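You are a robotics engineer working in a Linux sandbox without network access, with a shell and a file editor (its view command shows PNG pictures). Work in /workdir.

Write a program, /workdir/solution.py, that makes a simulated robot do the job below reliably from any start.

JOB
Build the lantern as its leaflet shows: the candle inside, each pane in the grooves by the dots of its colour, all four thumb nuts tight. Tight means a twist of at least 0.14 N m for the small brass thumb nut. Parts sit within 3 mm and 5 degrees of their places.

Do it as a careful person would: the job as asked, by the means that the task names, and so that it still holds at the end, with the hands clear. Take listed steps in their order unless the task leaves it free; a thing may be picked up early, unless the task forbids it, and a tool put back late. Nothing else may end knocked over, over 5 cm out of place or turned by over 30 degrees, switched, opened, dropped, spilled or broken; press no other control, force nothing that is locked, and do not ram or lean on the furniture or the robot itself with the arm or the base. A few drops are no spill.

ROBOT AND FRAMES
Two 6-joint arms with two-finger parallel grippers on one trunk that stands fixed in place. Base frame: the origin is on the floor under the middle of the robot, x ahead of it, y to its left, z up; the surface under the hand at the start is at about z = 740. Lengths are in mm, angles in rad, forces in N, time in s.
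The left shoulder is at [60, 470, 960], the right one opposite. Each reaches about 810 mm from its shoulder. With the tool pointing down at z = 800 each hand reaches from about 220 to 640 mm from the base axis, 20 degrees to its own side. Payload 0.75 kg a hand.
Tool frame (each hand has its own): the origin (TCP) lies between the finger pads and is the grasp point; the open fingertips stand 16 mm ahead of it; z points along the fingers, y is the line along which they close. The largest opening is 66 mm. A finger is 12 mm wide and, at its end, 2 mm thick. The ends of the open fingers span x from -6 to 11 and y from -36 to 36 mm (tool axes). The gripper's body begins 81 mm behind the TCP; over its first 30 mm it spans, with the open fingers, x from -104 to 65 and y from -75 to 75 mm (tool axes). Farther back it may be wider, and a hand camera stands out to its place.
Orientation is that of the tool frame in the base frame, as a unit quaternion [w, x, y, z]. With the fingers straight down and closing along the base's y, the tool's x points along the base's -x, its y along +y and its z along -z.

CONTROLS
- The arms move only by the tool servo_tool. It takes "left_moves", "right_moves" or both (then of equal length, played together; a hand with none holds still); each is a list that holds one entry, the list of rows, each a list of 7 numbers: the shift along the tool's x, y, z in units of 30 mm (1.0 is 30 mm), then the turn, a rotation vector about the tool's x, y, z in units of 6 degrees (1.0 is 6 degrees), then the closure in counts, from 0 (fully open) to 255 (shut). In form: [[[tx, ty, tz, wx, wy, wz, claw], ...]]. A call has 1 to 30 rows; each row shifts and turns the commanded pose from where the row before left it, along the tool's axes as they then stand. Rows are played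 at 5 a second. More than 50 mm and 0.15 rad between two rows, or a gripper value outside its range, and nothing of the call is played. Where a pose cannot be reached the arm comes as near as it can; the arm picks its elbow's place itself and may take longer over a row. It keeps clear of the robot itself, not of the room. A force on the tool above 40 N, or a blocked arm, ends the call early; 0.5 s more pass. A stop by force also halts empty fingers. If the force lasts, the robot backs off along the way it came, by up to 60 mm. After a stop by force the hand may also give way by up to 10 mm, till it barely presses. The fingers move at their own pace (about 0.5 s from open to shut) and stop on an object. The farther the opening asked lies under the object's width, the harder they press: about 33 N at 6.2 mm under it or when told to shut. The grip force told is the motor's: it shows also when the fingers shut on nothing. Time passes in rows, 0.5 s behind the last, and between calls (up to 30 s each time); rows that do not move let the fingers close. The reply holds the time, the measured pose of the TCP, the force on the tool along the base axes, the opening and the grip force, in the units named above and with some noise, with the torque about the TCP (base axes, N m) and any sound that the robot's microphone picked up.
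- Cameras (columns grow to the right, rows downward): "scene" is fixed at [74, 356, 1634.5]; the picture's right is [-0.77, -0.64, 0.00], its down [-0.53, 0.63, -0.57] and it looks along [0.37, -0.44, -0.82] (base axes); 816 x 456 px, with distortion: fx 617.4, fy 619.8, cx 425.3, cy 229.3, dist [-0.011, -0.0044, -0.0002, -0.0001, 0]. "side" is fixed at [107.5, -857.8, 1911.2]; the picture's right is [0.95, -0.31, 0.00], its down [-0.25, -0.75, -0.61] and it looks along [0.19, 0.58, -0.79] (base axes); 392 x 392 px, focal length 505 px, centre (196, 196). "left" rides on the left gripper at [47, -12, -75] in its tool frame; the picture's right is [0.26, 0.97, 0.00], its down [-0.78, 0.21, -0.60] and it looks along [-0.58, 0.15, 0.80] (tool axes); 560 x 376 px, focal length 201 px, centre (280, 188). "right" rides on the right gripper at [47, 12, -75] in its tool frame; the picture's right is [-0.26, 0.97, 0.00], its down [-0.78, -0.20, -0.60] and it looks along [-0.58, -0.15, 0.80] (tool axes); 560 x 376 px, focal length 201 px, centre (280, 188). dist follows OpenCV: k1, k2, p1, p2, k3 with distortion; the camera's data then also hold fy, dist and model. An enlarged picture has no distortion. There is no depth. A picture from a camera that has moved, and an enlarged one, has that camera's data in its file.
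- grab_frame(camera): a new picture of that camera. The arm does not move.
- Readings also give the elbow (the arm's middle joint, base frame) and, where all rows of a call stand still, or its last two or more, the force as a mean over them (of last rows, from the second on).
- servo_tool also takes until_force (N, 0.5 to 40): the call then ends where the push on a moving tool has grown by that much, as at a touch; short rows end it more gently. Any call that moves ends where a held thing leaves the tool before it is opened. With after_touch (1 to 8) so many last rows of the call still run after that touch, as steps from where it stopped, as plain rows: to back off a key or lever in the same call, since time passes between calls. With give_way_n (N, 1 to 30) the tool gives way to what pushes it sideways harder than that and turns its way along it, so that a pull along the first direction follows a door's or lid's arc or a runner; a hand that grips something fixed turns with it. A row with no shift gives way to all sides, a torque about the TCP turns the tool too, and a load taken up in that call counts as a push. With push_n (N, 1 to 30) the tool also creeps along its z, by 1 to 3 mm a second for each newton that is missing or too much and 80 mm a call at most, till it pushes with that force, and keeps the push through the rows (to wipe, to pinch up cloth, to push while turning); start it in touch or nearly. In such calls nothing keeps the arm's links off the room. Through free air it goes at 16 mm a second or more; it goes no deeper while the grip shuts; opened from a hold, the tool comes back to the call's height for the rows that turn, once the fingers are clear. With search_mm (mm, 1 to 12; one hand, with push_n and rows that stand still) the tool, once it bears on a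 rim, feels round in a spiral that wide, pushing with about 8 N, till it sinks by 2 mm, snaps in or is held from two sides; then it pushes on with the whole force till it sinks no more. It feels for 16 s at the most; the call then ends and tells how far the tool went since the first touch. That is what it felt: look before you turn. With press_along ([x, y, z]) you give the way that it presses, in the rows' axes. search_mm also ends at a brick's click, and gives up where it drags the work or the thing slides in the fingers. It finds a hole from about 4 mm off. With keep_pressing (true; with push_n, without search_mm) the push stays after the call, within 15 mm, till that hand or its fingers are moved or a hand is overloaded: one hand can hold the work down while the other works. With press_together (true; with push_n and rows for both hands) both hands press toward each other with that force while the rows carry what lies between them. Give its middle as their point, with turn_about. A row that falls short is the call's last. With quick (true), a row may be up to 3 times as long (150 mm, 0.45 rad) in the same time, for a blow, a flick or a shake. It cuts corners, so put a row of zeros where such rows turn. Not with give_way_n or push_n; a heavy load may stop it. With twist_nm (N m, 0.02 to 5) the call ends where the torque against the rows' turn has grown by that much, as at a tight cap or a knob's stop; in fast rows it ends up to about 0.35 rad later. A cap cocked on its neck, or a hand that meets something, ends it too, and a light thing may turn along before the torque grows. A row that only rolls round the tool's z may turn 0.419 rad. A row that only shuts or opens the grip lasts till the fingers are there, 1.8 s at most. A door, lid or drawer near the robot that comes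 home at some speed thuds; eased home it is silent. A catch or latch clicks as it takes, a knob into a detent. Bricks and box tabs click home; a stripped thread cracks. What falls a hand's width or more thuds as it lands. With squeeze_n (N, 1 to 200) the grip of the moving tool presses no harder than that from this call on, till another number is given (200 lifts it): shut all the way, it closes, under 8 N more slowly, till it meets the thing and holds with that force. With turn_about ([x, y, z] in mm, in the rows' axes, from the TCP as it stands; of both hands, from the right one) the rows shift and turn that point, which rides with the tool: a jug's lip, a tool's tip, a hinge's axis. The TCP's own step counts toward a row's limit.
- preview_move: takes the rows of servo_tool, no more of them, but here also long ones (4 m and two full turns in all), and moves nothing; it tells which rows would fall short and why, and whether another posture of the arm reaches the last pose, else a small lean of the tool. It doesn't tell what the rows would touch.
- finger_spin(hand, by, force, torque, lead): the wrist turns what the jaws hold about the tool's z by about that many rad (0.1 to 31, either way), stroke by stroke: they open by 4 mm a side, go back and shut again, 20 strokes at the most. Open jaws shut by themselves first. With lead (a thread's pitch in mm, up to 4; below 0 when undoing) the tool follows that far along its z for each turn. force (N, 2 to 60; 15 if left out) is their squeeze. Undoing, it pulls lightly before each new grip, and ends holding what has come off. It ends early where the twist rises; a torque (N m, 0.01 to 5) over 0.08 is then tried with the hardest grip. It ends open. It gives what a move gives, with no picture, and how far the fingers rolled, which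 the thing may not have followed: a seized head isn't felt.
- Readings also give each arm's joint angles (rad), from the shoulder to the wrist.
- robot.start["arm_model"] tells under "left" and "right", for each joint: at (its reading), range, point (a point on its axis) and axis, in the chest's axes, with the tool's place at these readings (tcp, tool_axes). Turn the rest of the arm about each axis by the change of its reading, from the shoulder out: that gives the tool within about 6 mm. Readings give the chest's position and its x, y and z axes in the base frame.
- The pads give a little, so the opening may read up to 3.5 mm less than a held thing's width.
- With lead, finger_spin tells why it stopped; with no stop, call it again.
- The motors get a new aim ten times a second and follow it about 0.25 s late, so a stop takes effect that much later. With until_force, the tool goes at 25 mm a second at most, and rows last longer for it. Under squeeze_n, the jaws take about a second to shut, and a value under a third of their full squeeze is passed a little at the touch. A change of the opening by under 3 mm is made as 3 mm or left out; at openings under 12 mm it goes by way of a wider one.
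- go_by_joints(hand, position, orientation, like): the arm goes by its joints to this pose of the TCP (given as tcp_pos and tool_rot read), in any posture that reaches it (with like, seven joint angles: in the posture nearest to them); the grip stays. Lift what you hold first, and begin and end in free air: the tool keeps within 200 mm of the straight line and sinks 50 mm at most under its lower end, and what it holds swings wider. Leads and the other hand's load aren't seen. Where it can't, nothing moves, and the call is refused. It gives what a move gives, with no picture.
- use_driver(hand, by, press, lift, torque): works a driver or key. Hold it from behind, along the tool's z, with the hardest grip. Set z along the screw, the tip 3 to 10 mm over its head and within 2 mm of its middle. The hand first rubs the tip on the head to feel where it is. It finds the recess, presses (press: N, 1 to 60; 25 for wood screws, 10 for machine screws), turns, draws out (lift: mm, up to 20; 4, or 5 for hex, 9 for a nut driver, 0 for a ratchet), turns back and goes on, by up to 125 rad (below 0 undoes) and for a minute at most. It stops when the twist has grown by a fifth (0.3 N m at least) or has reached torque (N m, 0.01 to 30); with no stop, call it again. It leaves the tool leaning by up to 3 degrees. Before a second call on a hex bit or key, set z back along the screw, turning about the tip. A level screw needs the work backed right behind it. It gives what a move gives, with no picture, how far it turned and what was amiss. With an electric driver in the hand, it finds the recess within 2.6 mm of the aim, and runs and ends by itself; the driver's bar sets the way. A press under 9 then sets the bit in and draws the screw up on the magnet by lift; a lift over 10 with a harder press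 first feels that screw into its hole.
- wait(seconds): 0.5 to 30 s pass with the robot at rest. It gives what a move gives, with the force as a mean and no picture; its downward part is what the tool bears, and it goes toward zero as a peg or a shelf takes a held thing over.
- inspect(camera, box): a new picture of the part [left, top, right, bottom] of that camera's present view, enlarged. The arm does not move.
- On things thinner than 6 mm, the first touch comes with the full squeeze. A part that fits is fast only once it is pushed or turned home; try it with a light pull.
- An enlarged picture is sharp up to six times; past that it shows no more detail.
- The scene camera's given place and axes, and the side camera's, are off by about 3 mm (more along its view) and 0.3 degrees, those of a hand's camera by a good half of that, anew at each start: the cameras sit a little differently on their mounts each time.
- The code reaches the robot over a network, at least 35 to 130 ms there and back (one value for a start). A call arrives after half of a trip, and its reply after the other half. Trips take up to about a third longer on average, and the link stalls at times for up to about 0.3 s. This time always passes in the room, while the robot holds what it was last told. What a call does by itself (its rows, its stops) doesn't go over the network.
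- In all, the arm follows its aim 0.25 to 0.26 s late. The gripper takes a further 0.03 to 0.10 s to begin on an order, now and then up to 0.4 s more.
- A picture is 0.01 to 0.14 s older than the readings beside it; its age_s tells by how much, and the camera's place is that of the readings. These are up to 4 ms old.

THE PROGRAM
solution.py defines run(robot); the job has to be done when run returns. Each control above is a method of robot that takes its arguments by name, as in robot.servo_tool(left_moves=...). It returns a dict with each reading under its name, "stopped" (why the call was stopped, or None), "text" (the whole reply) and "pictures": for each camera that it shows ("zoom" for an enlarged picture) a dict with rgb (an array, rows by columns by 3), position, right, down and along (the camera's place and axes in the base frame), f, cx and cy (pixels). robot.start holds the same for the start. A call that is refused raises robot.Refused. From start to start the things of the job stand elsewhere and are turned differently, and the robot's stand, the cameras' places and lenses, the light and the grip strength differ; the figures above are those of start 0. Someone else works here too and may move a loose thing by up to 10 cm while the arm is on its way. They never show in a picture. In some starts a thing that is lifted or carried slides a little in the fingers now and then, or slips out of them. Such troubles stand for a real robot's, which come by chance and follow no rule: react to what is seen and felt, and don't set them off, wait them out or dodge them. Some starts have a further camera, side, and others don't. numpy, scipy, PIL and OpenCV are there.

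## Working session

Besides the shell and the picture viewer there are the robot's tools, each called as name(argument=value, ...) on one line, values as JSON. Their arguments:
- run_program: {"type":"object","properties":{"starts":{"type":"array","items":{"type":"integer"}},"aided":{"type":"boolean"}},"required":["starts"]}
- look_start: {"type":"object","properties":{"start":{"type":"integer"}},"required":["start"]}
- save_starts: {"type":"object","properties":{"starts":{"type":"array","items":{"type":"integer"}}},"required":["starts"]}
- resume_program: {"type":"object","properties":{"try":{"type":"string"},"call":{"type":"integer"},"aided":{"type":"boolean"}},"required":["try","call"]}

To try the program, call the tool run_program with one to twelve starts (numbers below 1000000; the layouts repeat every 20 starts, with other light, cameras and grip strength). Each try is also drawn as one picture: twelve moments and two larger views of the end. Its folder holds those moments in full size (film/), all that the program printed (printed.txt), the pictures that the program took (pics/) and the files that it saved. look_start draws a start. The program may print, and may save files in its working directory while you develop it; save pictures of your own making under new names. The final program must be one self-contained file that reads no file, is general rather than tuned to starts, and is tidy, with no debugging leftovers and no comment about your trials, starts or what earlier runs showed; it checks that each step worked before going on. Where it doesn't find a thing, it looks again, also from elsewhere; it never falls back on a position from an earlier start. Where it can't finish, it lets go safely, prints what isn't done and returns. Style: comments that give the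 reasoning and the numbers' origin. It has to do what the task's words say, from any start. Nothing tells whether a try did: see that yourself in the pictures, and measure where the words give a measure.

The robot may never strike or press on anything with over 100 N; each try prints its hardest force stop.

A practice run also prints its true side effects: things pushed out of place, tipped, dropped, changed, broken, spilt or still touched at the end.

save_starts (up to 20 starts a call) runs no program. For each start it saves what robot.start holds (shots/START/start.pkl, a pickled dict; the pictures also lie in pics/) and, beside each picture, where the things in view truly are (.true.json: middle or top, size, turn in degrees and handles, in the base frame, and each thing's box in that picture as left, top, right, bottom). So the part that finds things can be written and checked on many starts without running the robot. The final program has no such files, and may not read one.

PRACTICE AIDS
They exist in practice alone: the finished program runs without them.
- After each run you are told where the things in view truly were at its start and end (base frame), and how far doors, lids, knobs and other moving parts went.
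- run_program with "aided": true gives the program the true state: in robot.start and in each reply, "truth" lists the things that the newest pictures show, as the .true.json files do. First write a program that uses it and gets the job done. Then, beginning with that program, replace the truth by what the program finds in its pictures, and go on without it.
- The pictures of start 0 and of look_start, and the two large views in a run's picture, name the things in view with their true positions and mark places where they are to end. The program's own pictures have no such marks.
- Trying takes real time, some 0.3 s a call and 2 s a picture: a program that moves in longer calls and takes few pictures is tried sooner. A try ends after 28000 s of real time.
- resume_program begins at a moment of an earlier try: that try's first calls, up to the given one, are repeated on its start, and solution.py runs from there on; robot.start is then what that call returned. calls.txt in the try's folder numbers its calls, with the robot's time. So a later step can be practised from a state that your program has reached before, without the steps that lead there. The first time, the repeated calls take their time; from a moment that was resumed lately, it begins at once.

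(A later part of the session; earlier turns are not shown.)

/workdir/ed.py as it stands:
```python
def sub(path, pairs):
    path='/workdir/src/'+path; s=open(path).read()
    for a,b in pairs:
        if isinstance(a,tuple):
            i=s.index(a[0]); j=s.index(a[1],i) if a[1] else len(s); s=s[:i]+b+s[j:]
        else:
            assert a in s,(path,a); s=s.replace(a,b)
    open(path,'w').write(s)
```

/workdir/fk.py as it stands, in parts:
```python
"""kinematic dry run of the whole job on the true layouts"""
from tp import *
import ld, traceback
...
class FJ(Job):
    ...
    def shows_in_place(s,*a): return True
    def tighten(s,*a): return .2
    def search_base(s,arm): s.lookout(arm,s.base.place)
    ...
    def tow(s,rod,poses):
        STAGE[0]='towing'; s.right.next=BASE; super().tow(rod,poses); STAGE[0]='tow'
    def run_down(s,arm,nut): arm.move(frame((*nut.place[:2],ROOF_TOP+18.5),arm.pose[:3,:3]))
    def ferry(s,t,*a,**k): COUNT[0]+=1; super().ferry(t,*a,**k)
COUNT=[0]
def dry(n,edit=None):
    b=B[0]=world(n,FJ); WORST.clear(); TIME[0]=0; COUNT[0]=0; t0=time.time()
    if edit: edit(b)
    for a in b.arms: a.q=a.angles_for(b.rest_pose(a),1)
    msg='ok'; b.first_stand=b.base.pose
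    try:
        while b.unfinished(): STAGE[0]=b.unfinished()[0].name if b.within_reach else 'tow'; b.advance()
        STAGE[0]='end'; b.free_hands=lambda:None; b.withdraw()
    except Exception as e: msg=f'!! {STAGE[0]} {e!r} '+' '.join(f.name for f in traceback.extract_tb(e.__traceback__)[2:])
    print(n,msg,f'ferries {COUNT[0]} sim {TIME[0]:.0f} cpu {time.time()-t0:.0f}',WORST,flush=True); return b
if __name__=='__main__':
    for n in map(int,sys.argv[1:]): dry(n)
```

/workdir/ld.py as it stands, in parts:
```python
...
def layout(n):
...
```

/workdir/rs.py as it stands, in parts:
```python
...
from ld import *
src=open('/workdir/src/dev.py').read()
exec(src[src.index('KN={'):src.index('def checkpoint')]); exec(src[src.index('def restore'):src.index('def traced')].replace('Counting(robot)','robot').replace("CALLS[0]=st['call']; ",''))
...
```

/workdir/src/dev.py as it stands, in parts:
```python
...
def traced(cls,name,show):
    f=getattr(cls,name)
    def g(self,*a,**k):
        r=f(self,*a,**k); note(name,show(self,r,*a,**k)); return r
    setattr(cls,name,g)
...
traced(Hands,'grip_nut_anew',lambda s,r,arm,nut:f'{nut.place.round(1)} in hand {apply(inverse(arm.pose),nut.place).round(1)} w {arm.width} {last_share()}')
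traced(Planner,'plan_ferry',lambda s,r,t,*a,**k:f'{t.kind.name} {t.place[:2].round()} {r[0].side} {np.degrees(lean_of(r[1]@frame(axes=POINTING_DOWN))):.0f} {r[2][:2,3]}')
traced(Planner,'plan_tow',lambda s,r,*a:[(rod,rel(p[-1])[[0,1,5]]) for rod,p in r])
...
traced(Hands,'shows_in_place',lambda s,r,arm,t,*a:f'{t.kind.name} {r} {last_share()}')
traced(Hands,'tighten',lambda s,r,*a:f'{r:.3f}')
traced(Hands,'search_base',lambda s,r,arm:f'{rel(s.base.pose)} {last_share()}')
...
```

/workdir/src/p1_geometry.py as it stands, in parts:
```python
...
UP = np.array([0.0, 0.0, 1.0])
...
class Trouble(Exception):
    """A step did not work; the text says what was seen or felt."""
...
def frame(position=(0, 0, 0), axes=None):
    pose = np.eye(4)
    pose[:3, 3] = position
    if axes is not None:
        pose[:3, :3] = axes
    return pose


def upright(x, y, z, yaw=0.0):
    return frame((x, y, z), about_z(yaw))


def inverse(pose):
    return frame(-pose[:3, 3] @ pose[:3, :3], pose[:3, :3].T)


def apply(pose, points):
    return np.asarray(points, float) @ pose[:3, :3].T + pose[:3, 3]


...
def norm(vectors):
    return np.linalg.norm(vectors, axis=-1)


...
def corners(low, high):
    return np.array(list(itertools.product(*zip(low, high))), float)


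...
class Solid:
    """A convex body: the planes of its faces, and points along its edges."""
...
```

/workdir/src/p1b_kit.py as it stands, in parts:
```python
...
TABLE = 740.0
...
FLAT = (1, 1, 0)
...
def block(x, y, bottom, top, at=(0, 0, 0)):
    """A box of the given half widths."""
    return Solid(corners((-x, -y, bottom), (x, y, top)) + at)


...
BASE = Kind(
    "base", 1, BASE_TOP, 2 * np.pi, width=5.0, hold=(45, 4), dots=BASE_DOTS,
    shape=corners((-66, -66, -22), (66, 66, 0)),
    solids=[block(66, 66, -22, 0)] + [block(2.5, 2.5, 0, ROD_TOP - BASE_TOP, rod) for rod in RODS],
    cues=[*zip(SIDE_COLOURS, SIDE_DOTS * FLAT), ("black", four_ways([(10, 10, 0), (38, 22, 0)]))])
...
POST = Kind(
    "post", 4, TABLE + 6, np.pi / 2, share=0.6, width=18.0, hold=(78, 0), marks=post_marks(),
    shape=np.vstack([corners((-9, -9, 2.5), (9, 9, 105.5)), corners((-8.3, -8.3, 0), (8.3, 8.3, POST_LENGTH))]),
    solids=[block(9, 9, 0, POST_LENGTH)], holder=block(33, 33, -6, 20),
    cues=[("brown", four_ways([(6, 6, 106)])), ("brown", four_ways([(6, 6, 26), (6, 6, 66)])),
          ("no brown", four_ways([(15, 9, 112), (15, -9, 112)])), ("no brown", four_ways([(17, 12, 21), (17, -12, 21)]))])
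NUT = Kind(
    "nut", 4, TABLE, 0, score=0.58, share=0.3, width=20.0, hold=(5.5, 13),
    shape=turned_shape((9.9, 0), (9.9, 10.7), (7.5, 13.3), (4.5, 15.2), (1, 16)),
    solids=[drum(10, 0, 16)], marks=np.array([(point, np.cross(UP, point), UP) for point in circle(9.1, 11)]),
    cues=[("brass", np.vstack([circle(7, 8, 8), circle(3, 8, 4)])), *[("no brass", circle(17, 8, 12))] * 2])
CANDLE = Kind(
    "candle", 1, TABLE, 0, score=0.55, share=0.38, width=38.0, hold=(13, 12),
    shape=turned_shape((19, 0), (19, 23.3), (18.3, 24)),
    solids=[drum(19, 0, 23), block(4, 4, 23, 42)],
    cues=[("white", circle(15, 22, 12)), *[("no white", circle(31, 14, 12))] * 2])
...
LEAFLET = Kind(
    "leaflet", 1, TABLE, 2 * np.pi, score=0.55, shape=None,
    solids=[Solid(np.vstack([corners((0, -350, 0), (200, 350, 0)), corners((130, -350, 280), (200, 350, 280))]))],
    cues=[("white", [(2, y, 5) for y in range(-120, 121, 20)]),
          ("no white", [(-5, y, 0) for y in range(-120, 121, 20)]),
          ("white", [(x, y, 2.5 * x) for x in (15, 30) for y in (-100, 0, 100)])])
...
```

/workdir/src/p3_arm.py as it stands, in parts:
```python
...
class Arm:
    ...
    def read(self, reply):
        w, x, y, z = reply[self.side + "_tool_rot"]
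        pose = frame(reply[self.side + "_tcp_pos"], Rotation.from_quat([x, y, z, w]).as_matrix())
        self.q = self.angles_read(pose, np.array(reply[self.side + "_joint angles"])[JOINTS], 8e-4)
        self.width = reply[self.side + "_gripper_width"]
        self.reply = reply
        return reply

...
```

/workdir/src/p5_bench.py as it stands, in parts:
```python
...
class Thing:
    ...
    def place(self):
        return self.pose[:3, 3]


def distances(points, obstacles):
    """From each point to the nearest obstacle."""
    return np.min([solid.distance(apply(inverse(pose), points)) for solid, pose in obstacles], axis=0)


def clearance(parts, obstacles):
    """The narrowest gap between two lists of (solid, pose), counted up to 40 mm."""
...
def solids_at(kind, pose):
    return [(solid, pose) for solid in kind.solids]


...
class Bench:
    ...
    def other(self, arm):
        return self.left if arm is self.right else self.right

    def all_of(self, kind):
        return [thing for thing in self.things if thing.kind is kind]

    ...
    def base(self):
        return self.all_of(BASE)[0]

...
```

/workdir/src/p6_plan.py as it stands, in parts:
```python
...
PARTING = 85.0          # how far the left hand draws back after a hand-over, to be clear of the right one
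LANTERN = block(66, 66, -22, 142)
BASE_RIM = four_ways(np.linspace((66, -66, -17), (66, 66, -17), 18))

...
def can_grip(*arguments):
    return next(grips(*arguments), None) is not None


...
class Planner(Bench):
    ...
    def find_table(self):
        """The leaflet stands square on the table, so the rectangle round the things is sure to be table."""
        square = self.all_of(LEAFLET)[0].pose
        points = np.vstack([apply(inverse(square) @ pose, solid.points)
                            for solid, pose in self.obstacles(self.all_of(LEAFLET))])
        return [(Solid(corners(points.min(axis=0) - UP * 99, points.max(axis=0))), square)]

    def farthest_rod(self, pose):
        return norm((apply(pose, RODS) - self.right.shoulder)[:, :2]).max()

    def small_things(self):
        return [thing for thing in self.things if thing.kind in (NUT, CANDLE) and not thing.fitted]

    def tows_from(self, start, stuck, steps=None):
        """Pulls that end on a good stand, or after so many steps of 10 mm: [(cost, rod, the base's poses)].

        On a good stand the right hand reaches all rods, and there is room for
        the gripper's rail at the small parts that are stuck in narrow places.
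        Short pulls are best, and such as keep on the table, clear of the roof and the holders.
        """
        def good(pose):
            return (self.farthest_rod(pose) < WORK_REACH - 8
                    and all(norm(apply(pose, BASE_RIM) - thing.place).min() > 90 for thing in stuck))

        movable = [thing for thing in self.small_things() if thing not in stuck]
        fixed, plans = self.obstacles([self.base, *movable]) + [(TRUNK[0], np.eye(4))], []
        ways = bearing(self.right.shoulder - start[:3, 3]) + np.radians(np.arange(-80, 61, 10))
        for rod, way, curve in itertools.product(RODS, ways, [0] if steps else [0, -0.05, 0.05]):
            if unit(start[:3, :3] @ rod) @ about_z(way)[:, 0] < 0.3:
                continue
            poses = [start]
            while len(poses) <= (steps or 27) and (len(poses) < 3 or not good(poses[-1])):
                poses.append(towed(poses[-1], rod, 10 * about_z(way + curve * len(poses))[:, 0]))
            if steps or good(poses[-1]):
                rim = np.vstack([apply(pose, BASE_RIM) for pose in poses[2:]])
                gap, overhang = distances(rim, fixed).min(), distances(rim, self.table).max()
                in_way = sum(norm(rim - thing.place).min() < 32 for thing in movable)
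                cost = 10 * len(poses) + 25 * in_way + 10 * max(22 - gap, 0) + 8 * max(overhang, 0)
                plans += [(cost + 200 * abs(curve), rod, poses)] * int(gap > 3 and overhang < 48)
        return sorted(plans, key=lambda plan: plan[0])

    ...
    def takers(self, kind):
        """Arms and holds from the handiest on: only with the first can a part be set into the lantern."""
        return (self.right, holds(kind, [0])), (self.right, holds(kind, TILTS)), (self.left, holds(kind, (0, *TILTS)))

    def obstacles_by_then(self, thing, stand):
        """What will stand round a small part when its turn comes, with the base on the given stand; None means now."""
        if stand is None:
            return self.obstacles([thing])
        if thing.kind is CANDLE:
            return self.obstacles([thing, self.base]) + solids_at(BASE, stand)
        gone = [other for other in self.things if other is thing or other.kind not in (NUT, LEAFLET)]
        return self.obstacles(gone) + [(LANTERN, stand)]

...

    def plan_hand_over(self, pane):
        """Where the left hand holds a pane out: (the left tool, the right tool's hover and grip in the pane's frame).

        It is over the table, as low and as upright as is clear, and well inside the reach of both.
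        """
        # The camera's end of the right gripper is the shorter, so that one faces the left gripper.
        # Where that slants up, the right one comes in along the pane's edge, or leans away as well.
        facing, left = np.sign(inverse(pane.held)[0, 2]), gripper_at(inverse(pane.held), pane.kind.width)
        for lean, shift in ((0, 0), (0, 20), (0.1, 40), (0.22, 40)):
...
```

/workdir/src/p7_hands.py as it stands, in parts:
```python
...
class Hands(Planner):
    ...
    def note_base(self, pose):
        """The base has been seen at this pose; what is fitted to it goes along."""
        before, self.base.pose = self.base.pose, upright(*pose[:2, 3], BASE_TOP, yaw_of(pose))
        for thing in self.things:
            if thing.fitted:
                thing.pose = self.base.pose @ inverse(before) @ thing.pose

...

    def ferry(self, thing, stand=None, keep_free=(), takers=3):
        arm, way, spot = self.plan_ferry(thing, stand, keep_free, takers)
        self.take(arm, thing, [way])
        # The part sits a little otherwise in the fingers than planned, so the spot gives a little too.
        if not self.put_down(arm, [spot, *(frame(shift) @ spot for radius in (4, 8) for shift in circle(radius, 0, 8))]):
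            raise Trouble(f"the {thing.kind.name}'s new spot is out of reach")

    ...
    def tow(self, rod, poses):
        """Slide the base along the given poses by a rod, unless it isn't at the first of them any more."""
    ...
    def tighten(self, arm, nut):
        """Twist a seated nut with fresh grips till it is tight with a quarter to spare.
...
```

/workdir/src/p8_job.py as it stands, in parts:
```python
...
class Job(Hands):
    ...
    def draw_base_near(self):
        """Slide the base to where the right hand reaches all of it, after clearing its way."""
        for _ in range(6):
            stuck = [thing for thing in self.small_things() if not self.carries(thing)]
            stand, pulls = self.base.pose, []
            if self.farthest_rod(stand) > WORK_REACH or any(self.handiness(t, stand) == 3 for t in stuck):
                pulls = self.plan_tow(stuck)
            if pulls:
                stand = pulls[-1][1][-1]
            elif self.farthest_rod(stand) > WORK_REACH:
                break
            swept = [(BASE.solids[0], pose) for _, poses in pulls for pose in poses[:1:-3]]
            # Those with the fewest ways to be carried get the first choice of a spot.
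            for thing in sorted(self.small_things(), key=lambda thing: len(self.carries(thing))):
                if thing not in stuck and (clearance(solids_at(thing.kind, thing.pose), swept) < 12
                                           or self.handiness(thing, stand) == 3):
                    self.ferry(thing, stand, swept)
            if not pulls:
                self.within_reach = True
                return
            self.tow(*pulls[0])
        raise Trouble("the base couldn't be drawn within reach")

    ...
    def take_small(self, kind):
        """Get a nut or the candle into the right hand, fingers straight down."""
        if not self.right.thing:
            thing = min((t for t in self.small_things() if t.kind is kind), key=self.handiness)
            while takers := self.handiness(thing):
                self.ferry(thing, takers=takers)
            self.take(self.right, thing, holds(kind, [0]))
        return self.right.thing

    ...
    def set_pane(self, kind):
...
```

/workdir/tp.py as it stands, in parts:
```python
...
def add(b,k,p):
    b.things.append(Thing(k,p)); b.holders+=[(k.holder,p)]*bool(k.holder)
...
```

View /workdir/v/a.png

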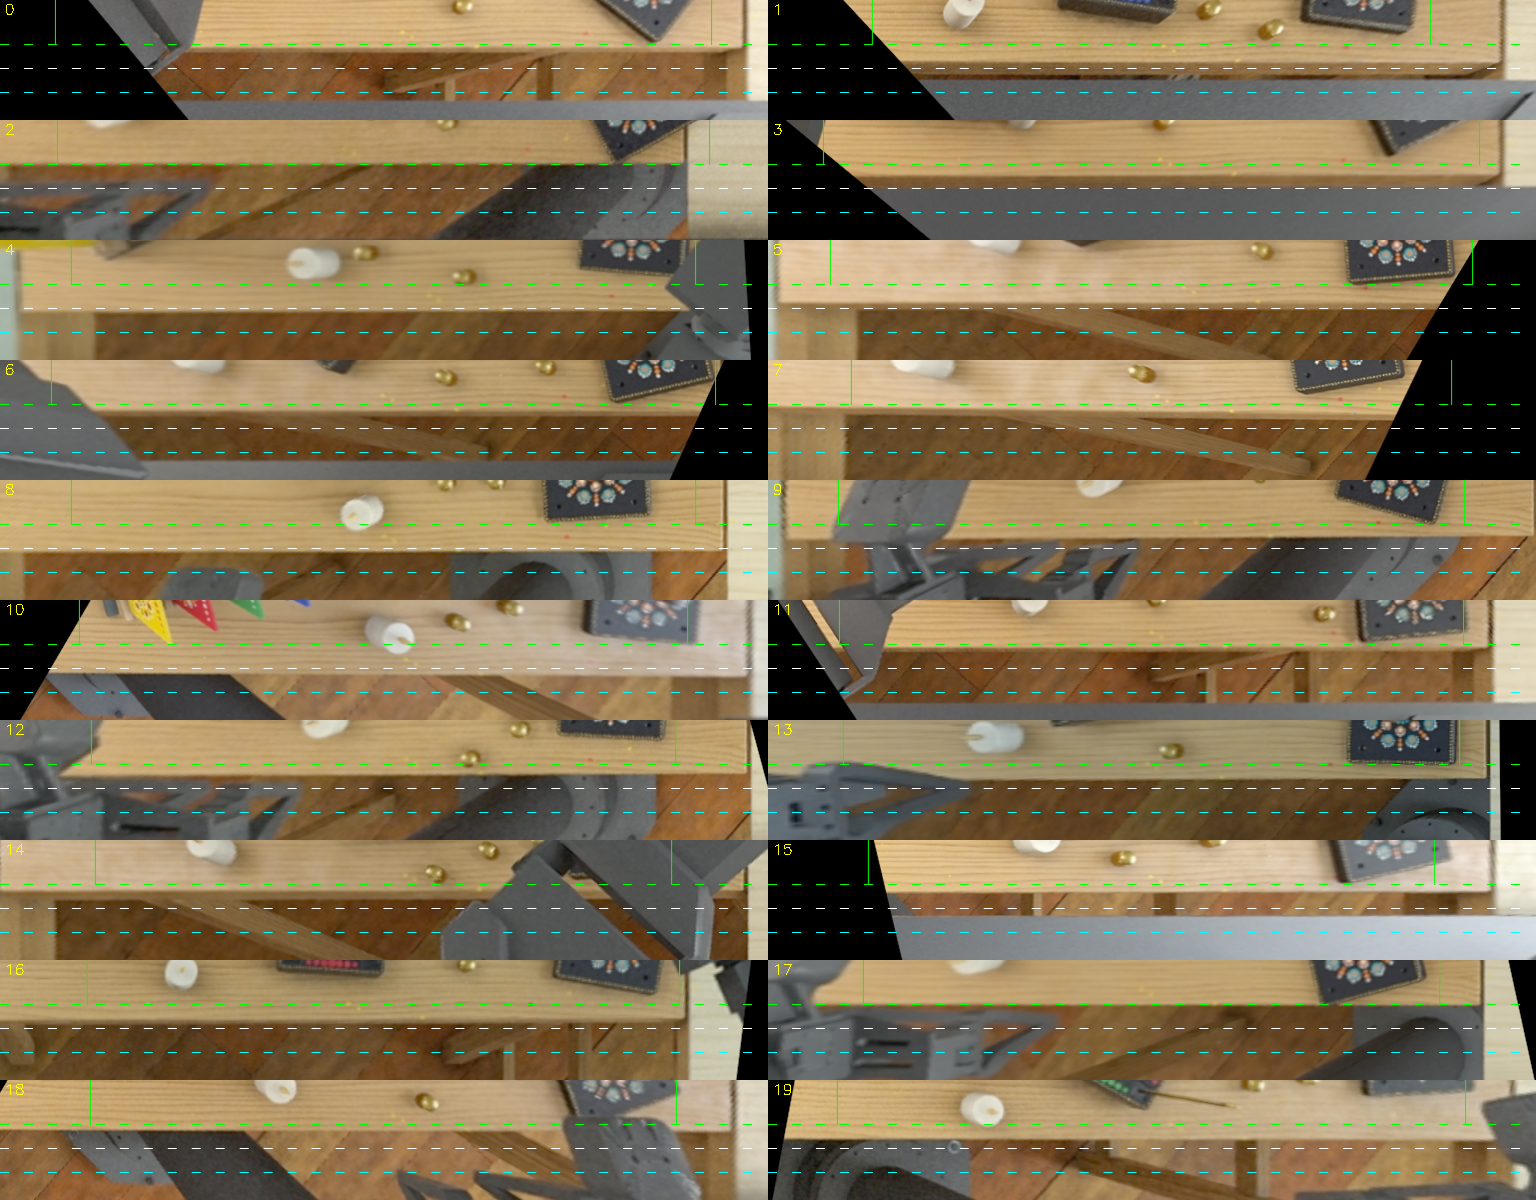

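```bash
cd /workdir
python3 - <<'P'
from ed import sub
sub('p6_plan.py',[
("LANTERN = block(66, 66, -22, 142)\n",""),
(("        \"\"\"The leaflet stands square on the table, so","    def farthest_rod"),
'''        """The leaflet stands square on the table, so the rectangle round the things is table, but for its ends."""
        square = self.all_of(LEAFLET)[0].pose
        points = np.vstack([apply(inverse(square) @ pose, solid.points)
                            for solid, pose in self.obstacles(self.all_of(LEAFLET))])
        return [(Solid(corners(points.min(axis=0) + (0, 20, -99), points.max(axis=0) - (0, 20, 0))), square)]

'''),
("""                plans += [(cost + 200 * abs(curve), rod, poses)] * int(gap > 3 and overhang < 48)""",
"""                # With a corner 45 mm over the edge, the base's weight still bears the push on that rod.
                plans += [(cost + 200 * abs(curve), rod, poses)] * int(gap > 3 and overhang < 45)"""),
(("    def obstacles_by_then","    def plan_hand_over"),'''    def obstacles_by_then(self, thing, stand, spare):
        """What will stand round a small part when its turn comes, with the base on the given stand; None means now.

        The lantern walks a little under the work, so its size may be taken with some mm to spare.
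        """
        if stand is None:
            return self.obstacles([thing])
        if thing.kind is CANDLE:
            return self.obstacles([thing, self.base]) + solids_at(BASE, stand)
        gone = [other for other in self.things if other is thing or other.kind not in (NUT, LEAFLET)]
        return self.obstacles(gone) + [(block(66 + spare, 66 + spare, -22, 142), stand)]

    def handiness(self, thing, stand=None, spare=0):
        """How many of the takers will fail at a small part."""
        obstacles = self.obstacles_by_then(thing, stand, spare)
        works = (can_grip(arm, thing.kind, thing.pose, ways, obstacles) for arm, ways in self.takers(thing.kind))
        return next((k for k, does in enumerate(works) if does), 3)

    def free_spots(self, kind, obstacles):
        """Spots on the table with room for a part; roomy ones near the right arm and off the edge first."""
        radius = norm(kind.shape[:, :2]).max()
        grid = np.array([(x, y, TABLE + 5) for x in range(220, 620, 16) for y in range(-620, 300, 16)])
        room = distances(grid, obstacles) - radius
        inside = -distances(grid * FLAT + UP * (TABLE - 50), self.table) - radius
        usable = (room > 14) & (inside > 4)
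        cost = norm(grid - self.right.shoulder) - 6 * np.minimum(room, 40) - 8 * np.minimum(inside, 25)
        return [upright(x, y, TABLE if kind.holder else kind.level) for x, y, _ in grid[usable][np.argsort(cost[usable])]]

    def plan_ferry(self, thing, stand=None, keep_free=(), takers=3, spares=(0,)):
        """How to carry a small part to a free spot: (arm, hold, spot), or None.

        The spot is the handiest that one carry gets it to, for the first so many takers, with the first spare that can be had.
        """
        kind, now, carries = thing.kind, self.obstacles([thing]), self.carries(thing)
        for spare in spares:
            later = self.obstacles_by_then(thing, stand, spare)
            spots = self.free_spots(kind, [*now, *keep_free, *later])
            for (taker, ways), spot in itertools.product(self.takers(kind)[:takers], spots):
                if can_grip(taker, kind, spot, ways, later):
                    for carrier, way in carries:
                        if can_grip(carrier, kind, spot, [way], now):
                            return carrier, way, spot
        return None

''')])
sub('p7_hands.py',[("""    def ferry(self, thing, stand=None, keep_free=(), takers=3):
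        arm, way, spot = self.plan_ferry(thing, stand, keep_free, takers)
""","""    def ferry(self, thing, plan):
        if plan is None:
            raise Trouble(f"the {thing.kind.name} can't be carried to a free spot")
        arm, way, spot = plan
""")])
sub('p8_job.py',[
(("                if thing not in stuck and (clearance","            if not pulls:\n                self.within"),
"""                if thing in stuck:
                    continue
                if clearance(solids_at(thing.kind, thing.pose), swept) < 12 or self.handiness(thing, stand) == 3:
                    self.ferry(thing, self.plan_ferry(thing, stand, swept, spares=(35, 20, 10, 0)))
                elif self.handiness(thing, stand, 18) == 3:     # it may get stuck, and is moved if there is a safer spot
                    if plan := self.plan_ferry(thing, stand, swept, spares=(35, 20)):
                        self.ferry(thing, plan)
"""),
("""            thing = min((t for t in self.small_things() if t.kind is kind), key=self.handiness)
            while takers := self.handiness(thing):
                self.ferry(thing, takers=takers)
""","""            # Those that the lantern may yet shut in go first, then the handiest.
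            thing = min((t for t in self.small_things() if t.kind is kind), key=lambda t: (
                self.handiness(t) == 3, self.handiness(t, self.base.pose, 25) < 3, self.handiness(t)))
            while takers := self.handiness(thing):
                self.ferry(thing, self.plan_ferry(thing, takers=takers))
""")])
s=open('src/dev.py').read()
s=s.replace("lambda s,r,t,*a,**k:f'{t.kind.name} {t.place[:2].round()} {r[0].side}","lambda s,r,t,*a,**k:r and f'{t.kind.name} {t.place[:2].round()} {r[0].side}")
s=s.replace("traced(Hands,'tighten',lambda s,r,*a:f'{r:.3f}')","traced(Hands,'tighten',lambda s,r,*a:f'{r[0]:.3f} {r[1]:.3f}')")
open('src/dev.py','w').write(s)
s=open('fk.py').read()
s=s.replace("def tighten(s,*a): return .2","def tighten(s,*a): s.walk(WALK[0]); return .2,.2\n    def walk(s,d,t=.02): s.note_base(s.base.pose@upright(*RNG[0].normal(size=2)*d,0,RNG[0].normal()*t*d/2))\n    def set_pane(s,k): super().set_pane(k); s.walk(WALK[0]/3)")
s=s.replace("super().tow(rod,poses); STAGE[0]='tow'","super().tow(rod,poses); STAGE[0]='tow'; s.walk(WALK[0]*.8,.03); OVER[0]=distances(apply(s.base.pose,BASE_RIM),s.table).max(); OVER[1]+=1")
s=s.replace("COUNT=[0]\n","COUNT=[0]; WALK=[0]; RNG=[np.random.default_rng(0)]; OVER=[0,0]\n").replace("t0=time.time()\n","t0=time.time(); OVER[:]=0,0\n").replace("ferries {COUNT[0]} sim","tows {OVER[1]} over {OVER[0]:.0f} ferries {COUNT[0]} sim")
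open('fk.py','w').write(s)
P
cat > mc.py <<'P'
"""Monte-Carlo dry runs: one layout's arrangement on another's table place, with jitter and a walking base"""
import fk
from fk import *
import builtins
def mid(L): return np.mean([p[:3,3] for k,ps in L.items() for p in ps],axis=0)*FLAT
def make(seed):
    r=np.random.default_rng(seed); n,m=seed%20,r.integers(20); shift=mid(layout(m))-mid(layout(n))
    def edit(b):
        old=b.things; front=b.table[0][0].points[:,0].min()+b.table[0][1][0,3]+shift[0]
        if front<205: shift[0]+=205-front; front=205
        for tries in range(300):
            b.things,b.holders=[],[]; groups={}; j=1-tries/300
            for t in old:
                g='pane' if 'pane' in t.kind.name else 'post' if t.kind is POST else id(t)
                if g not in groups:
                    c=np.mean([u.place for u in old if u is t or (u.kind.holder and t.kind.holder and ('pane' in u.kind.name)==(g=='pane'))],axis=0)*FLAT
                    groups[g]=frame(c+shift)@upright(*r.uniform(-12,12,2)*j*(t.kind is not LEAFLET),0,r.uniform(-.08,.08)*j*(.3 if t.kind is LEAFLET else 1))@frame(-c)
                add(b,t.kind,groups[g]@t.pose); b.things[-1].g=g
            parts=lambda t:solids_at(t.kind,t.pose)+[(t.kind.holder,t.pose)]*bool(t.kind.holder)
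            if all(clearance(parts(t),parts(u))>(4 if t.kind not in(NUT,CANDLE) and u.kind not in (NUT,CANDLE) else 14) for t in b.things for u in b.things if id(t)<id(u) and t.g!=u.g and LEAFLET not in(t.kind,u.kind)): break
        b.table=b.find_table(); fk.RNG[0]=r; fk.WALK[0]=5
    return n,edit
if __name__=='__main__':
    for seed in eval(sys.argv[1]): print(seed,end=': '); dry(*make(seed))
P
sed -i 's/^from tp import \*/from tp import *\nprint_=print/' fk.py; sed -i 's/def note_base_dummy//' fk.py
(OMP_NUM_THREADS=1 python3 mc.py "range(100,120)" > o1.txt 2>&1 &); OMP_NUM_THREADS=1 timeout 570 python3 mc.py "range(120,140)" > o2.txt 2>&1; cat o1.txt o2.txt | grep -v "^A nut" | cut -c1-230
```

```text
100: 0 !! yellow pane Trouble('the left hand has no free way to [389.  16. 862.]') set_pane set_pane hand_over travel tows 1 over -2 ferries 5 sim 495 cpu 21 {'green pane': (2, 'r', [292.0, -109.0, 855.0])}
101: A nut was twisted with 0.20 N m, and has settled to an estimated 0.20 N m.
1 ok tows 1 over -4 ferries 6 sim 800 cpu 32 {'nut': (2, 'r', [340.0, -48.0, 895.0])}
102: A nut was twisted with 0.20 N m, and has settled to an estimated 0.20 N m.
2 ok tows 1 over 8 ferries 5 sim 768 cpu 19 {}
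103: A nut was twisted with 0.20 N m, and has settled to an estimated 0.20 N m.
3 ok tows 1 over -56 ferries 3 sim 726 cpu 24 {}
104: A nut was twisted with 0.20 N m, and has settled to an estimated 0.20 N m.
4 ok tows 1 over 30 ferries 9 sim 899 cpu 31 {'tow': (-1, 'r', [393.0, 125.0, 760.0])}
105: A nut was twisted with 0.20 N m, and has settled to an estimated 0.20 N m.
5 ok tows 1 over 3 ferries 2 sim 695 cpu 19 {}
106: A nut was twisted with 0.20 N m, and has settled to an estimated 0.20 N m.
6 ok tows 1 over -4 ferries 4 sim 745 cpu 25 {}
107: A nut was twisted with 0.20 N m, and has settled to an estimated 0.20 N m.
7 ok tows 1 over 7 ferries 6 sim 821 cpu 27 {'nut': (2, 'r', [263.0, -65.0, 894.0])}
108: A nut was twisted with 0.20 N m, and has settled to an estimated 0.20 N m.
8 ok tows 1 over 8 ferries 3 sim 711 cpu 23 {}
109: A nut was twisted with 0.20 N m, and has settled to an estimated 0.20 N m.
9 ok tows 0 over 0 ferries 3 sim 706 cpu 26 {'nut': (1, 'r', [502.0, -279.0, 894.0])}
110: A nut was twisted with 0.20 N m, and has settled to an estimated 0.20 N m.
10 ok tows 1 over -37 ferries 2 sim 691 cpu 20 {}
111: A nut was twisted with 0.20 N m, and has settled to an estimated 0.20 N m.
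11 ok tows 1 over -22 ferries 4 sim 731 cpu 23 {}
112: A nut was twisted with 0.20 N m, and has settled to an estimated 0.20 N m.
12 ok tows 1 over 13 ferries 9 sim 909 cpu 39 {'yellow pane': (2, 'r', [360.0, -47.0, 855.0]), 'red pane': (2, 'r', [392.0, -104.0, 855.0])}
113: A nut was twisted with 0.20 N m, and has settled to an estimated 0.20 N m.
13 ok tows 1 over -18 ferries 3 sim 721 cpu 17 {}
114: A nut was twisted with 0.20 N m, and has settled to an estimated 0.20 N m.
14 ok tows 2 over -0 ferries 6 sim 813 cpu 39 {}
115: A nut was twisted with 0.20 N m, and has settled to an estimated 0.20 N m.
15 ok tows 1 over -45 ferries 3 sim 720 cpu 27 {'blue pane': (2, 'r', [319.0, -104.0, 855.0])}
116: A nut was twisted with 0.20 N m, and has settled to an estimated 0.20 N m.
16 ok tows 1 over 20 ferries 5 sim 780 cpu 28 {}
117: A nut was twisted with 0.20 N m, and has settled to an estimated 0.20 N m.
17 ok tows 1 over 7 ferries 9 sim 908 cpu 42 {}
118: A nut was twisted with 0.20 N m, and has settled to an estimated 0.20 N m.
18 ok tows 1 over 1 ferries 7 sim 823 cpu 25 {}
119: A nut was twisted with 0.20 N m, and has settled to an estimated 0.20 N m.
19 ok tows 1 over -7 ferries 5 sim 771 cpu 18 {}
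120: A nut was twisted with 0.20 N m, and has settled to an estimated 0.20 N m.
0 ok tows 1 over 3 ferries 3 sim 702 cpu 24 {}
121: A nut was twisted with 0.20 N m, and has settled to an estimated 0.20 N m.
1 ok tows 1 over -4 ferries 3 sim 715 cpu 20 {}
122: A nut was twisted with 0.20 N m, and has settled to an estimated 0.20 N m.
2 ok tows 1 over -6 ferries 5 sim 767 cpu 21 {}
123: A nut was twisted with 0.20 N m, and has settled to an estimated 0.20 N m.
3 ok tows 1 over -44 ferries 3 sim 717 cpu 20 {}
124: A nut was twisted with 0.20 N m, and has settled to an estimated 0.20 N m.
4 ok tows 1 over 5 ferries 8 sim 862 cpu 23 {}
125: A nut was twisted with 0.20 N m, and has settled to an estimated 0.20 N m.
5 ok tows 1 over -5 ferries 6 sim 817 cpu 26 {}
126: A nut was twisted with 0.20 N m, and has settled to an estimated 0.20 N m.
6 ok tows 1 over -31 ferries 4 sim 741 cpu 24 {'nut': (-1, 'r', [437.0, -104.0, 894.0])}
127: A nut was twisted with 0.20 N m, and has settled to an estimated 0.20 N m.
7 ok tows 1 over -7 ferries 8 sim 888 cpu 28 {}
128: A nut was twisted with 0.20 N m, and has settled to an estimated 0.20 N m.
8 ok tows 2 over 45 ferries 11 sim 976 cpu 49 {'tow': (2, 'r', [393.0, 125.0, 760.0]), 'nut': (2, 'r', [393.0, 125.0, 760.0])}
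129: A nut was twisted with 0.20 N m, and has settled to an estimated 0.20 N m.
9 ok tows 1 over -40 ferries 5 sim 759 cpu 27 {}
130: A nut was twisted with 0.20 N m, and has settled to an estimated 0.20 N m.
10 !! nut Trouble("the nut can't be carried to a free spot") set_nut start_nut take_small ferry ferry tows 1 over 41 ferries 10 sim 861 cpu 73 {}
131: A nut was twisted with 0.20 N m, and has settled to an estimated 0.20 N m.
11 ok tows 1 over 25 ferries 3 sim 705 cpu 20 {}
132: A nut was twisted with 0.20 N m, and has settled to an estimated 0.20 N m.
12 ok tows 1 over -7 ferries 7 sim 802 cpu 21 {}
133: A nut was twisted with 0.20 N m, and has settled to an estimated 0.20 N m.
13 ok tows 1 over 3 ferries 6 sim 808 cpu 29 {}
134: A nut was twisted with 0.20 N m, and has settled to an estimated 0.20 N m.
14 ok tows 2 over 8 ferries 7 sim 870 cpu 41 {}
135: A nut was twisted with 0.20 N m, and has settled to an estimated 0.20 N m.
15 ok tows 1 over 10 ferries 5 sim 774 cpu 29 {}
136: A nut was twisted with 0.20 N m, and has settled to an estimated 0.20 N m.
16 ok tows 1 over 18 ferries 5 sim 789 cpu 27 {}
137: A nut was twisted with 0.20 N m, and has settled to an estimated 0.20 N m.
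17 ok tows 1 over -11 ferries 5 sim 781 cpu 31 {}
138: A nut was twisted with 0.20 N m, and has settled to an estimated 0.20 N m.
18 ok tows 1 over -60 ferries 3 sim 722 cpu 21 {}
```

```bash
cd /workdir && ls && wc -l src/*.py && cat build.sh && cat mc.py
```

```text
__pycache__
a1.py
a2.py
backup
bk.sh
build.sh
cal5.pkl
ed.py
ev.py
fk.py
ld.py
mc.py
mont.py
o1.txt
o2.txt
o_40.pkl
o_44.pkl
pics
plot.py
res.sh
rs.py
runs
shots
solution.py
src
st1.py
start0
t1.py
t2.py
t2b.py
t3.py
t4.py
t5.py
t6.py
t7.py
t8.py
t9.py
tab.py
tab2.py
tp.py
v
    94 src/dev.py
    38 src/e1.py
    47 src/e10.py
    31 src/e2.py
    14 src/e3.py
    60 src/e4.py
     8 src/e5.py
    11 src/e6.py
    56 src/e7.py
    31 src/e8.py
    46 src/e9.py
   148 src/p1_geometry.py
   152 src/p1b_kit.py
   270 src/p2_view.py
   331 src/p3_arm.py
   120 src/p4_calibrate.py
   258 src/p5_bench.py
   233 src/p6_plan.py
   447 src/p7_hands.py
   268 src/p8_job.py
     4 src/state.py
    74 src/v0.py
    80 src/x0.py
  2821 total
#!/bin/bash
# build.sh [dev files...]
cd /workdir; cat $(ls src/p*.py | LC_ALL=C sort -t_ -k1,1) "$@" > solution.py
python3 -m py_compile solution.py
"""Monte-Carlo dry runs: one layout's arrangement on another's table place, with jitter and a walking base"""
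import fk
from fk import *
import builtins
def mid(L): return np.mean([p[:3,3] for k,ps in L.items() for p in ps],axis=0)*FLAT
def make(seed):
    r=np.random.default_rng(seed); n,m=seed%20,r.integers(20); shift=mid(layout(m))-mid(layout(n))
    def edit(b):
        old=b.things; front=b.table[0][0].points[:,0].min()+b.table[0][1][0,3]+shift[0]
        if front<205: shift[0]+=205-front; front=205
        for tries in range(300):
            b.things,b.holders=[],[]; groups={}; j=1-tries/300
            for t in old:
                g='pane' if 'pane' in t.kind.name else 'post' if t.kind is POST else id(t)
                if g not in groups:
                    c=np.mean([u.place for u in old if u is t or (u.kind.holder and t.kind.holder and ('pane' in u.kind.name)==(g=='pane'))],axis=0)*FLAT
                    groups[g]=frame(c+shift)@upright(*r.uniform(-12,12,2)*j*(t.kind is not LEAFLET),0,r.uniform(-.08,.08)*j*(.3 if t.kind is LEAFLET else 1))@frame(-c)
                add(b,t.kind,groups[g]@t.pose); b.things[-1].g=g
            parts=lambda t:solids_at(t.kind,t.pose)+[(t.kind.holder,t.pose)]*bool(t.kind.holder)
            if all(clearance(parts(t),parts(u))>(4 if t.kind not in(NUT,CANDLE) and u.kind not in (NUT,CANDLE) else 14) for t in b.things for u in b.things if id(t)<id(u) and t.g!=u.g and LEAFLET not in(t.kind,u.kind)): break
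        b.table=b.find_table(); fk.RNG[0]=r; fk.WALK[0]=5
    return n,edit
if __name__=='__main__':
    for seed in eval(sys.argv[1]): print(seed,end=': '); dry(*make(seed))
```

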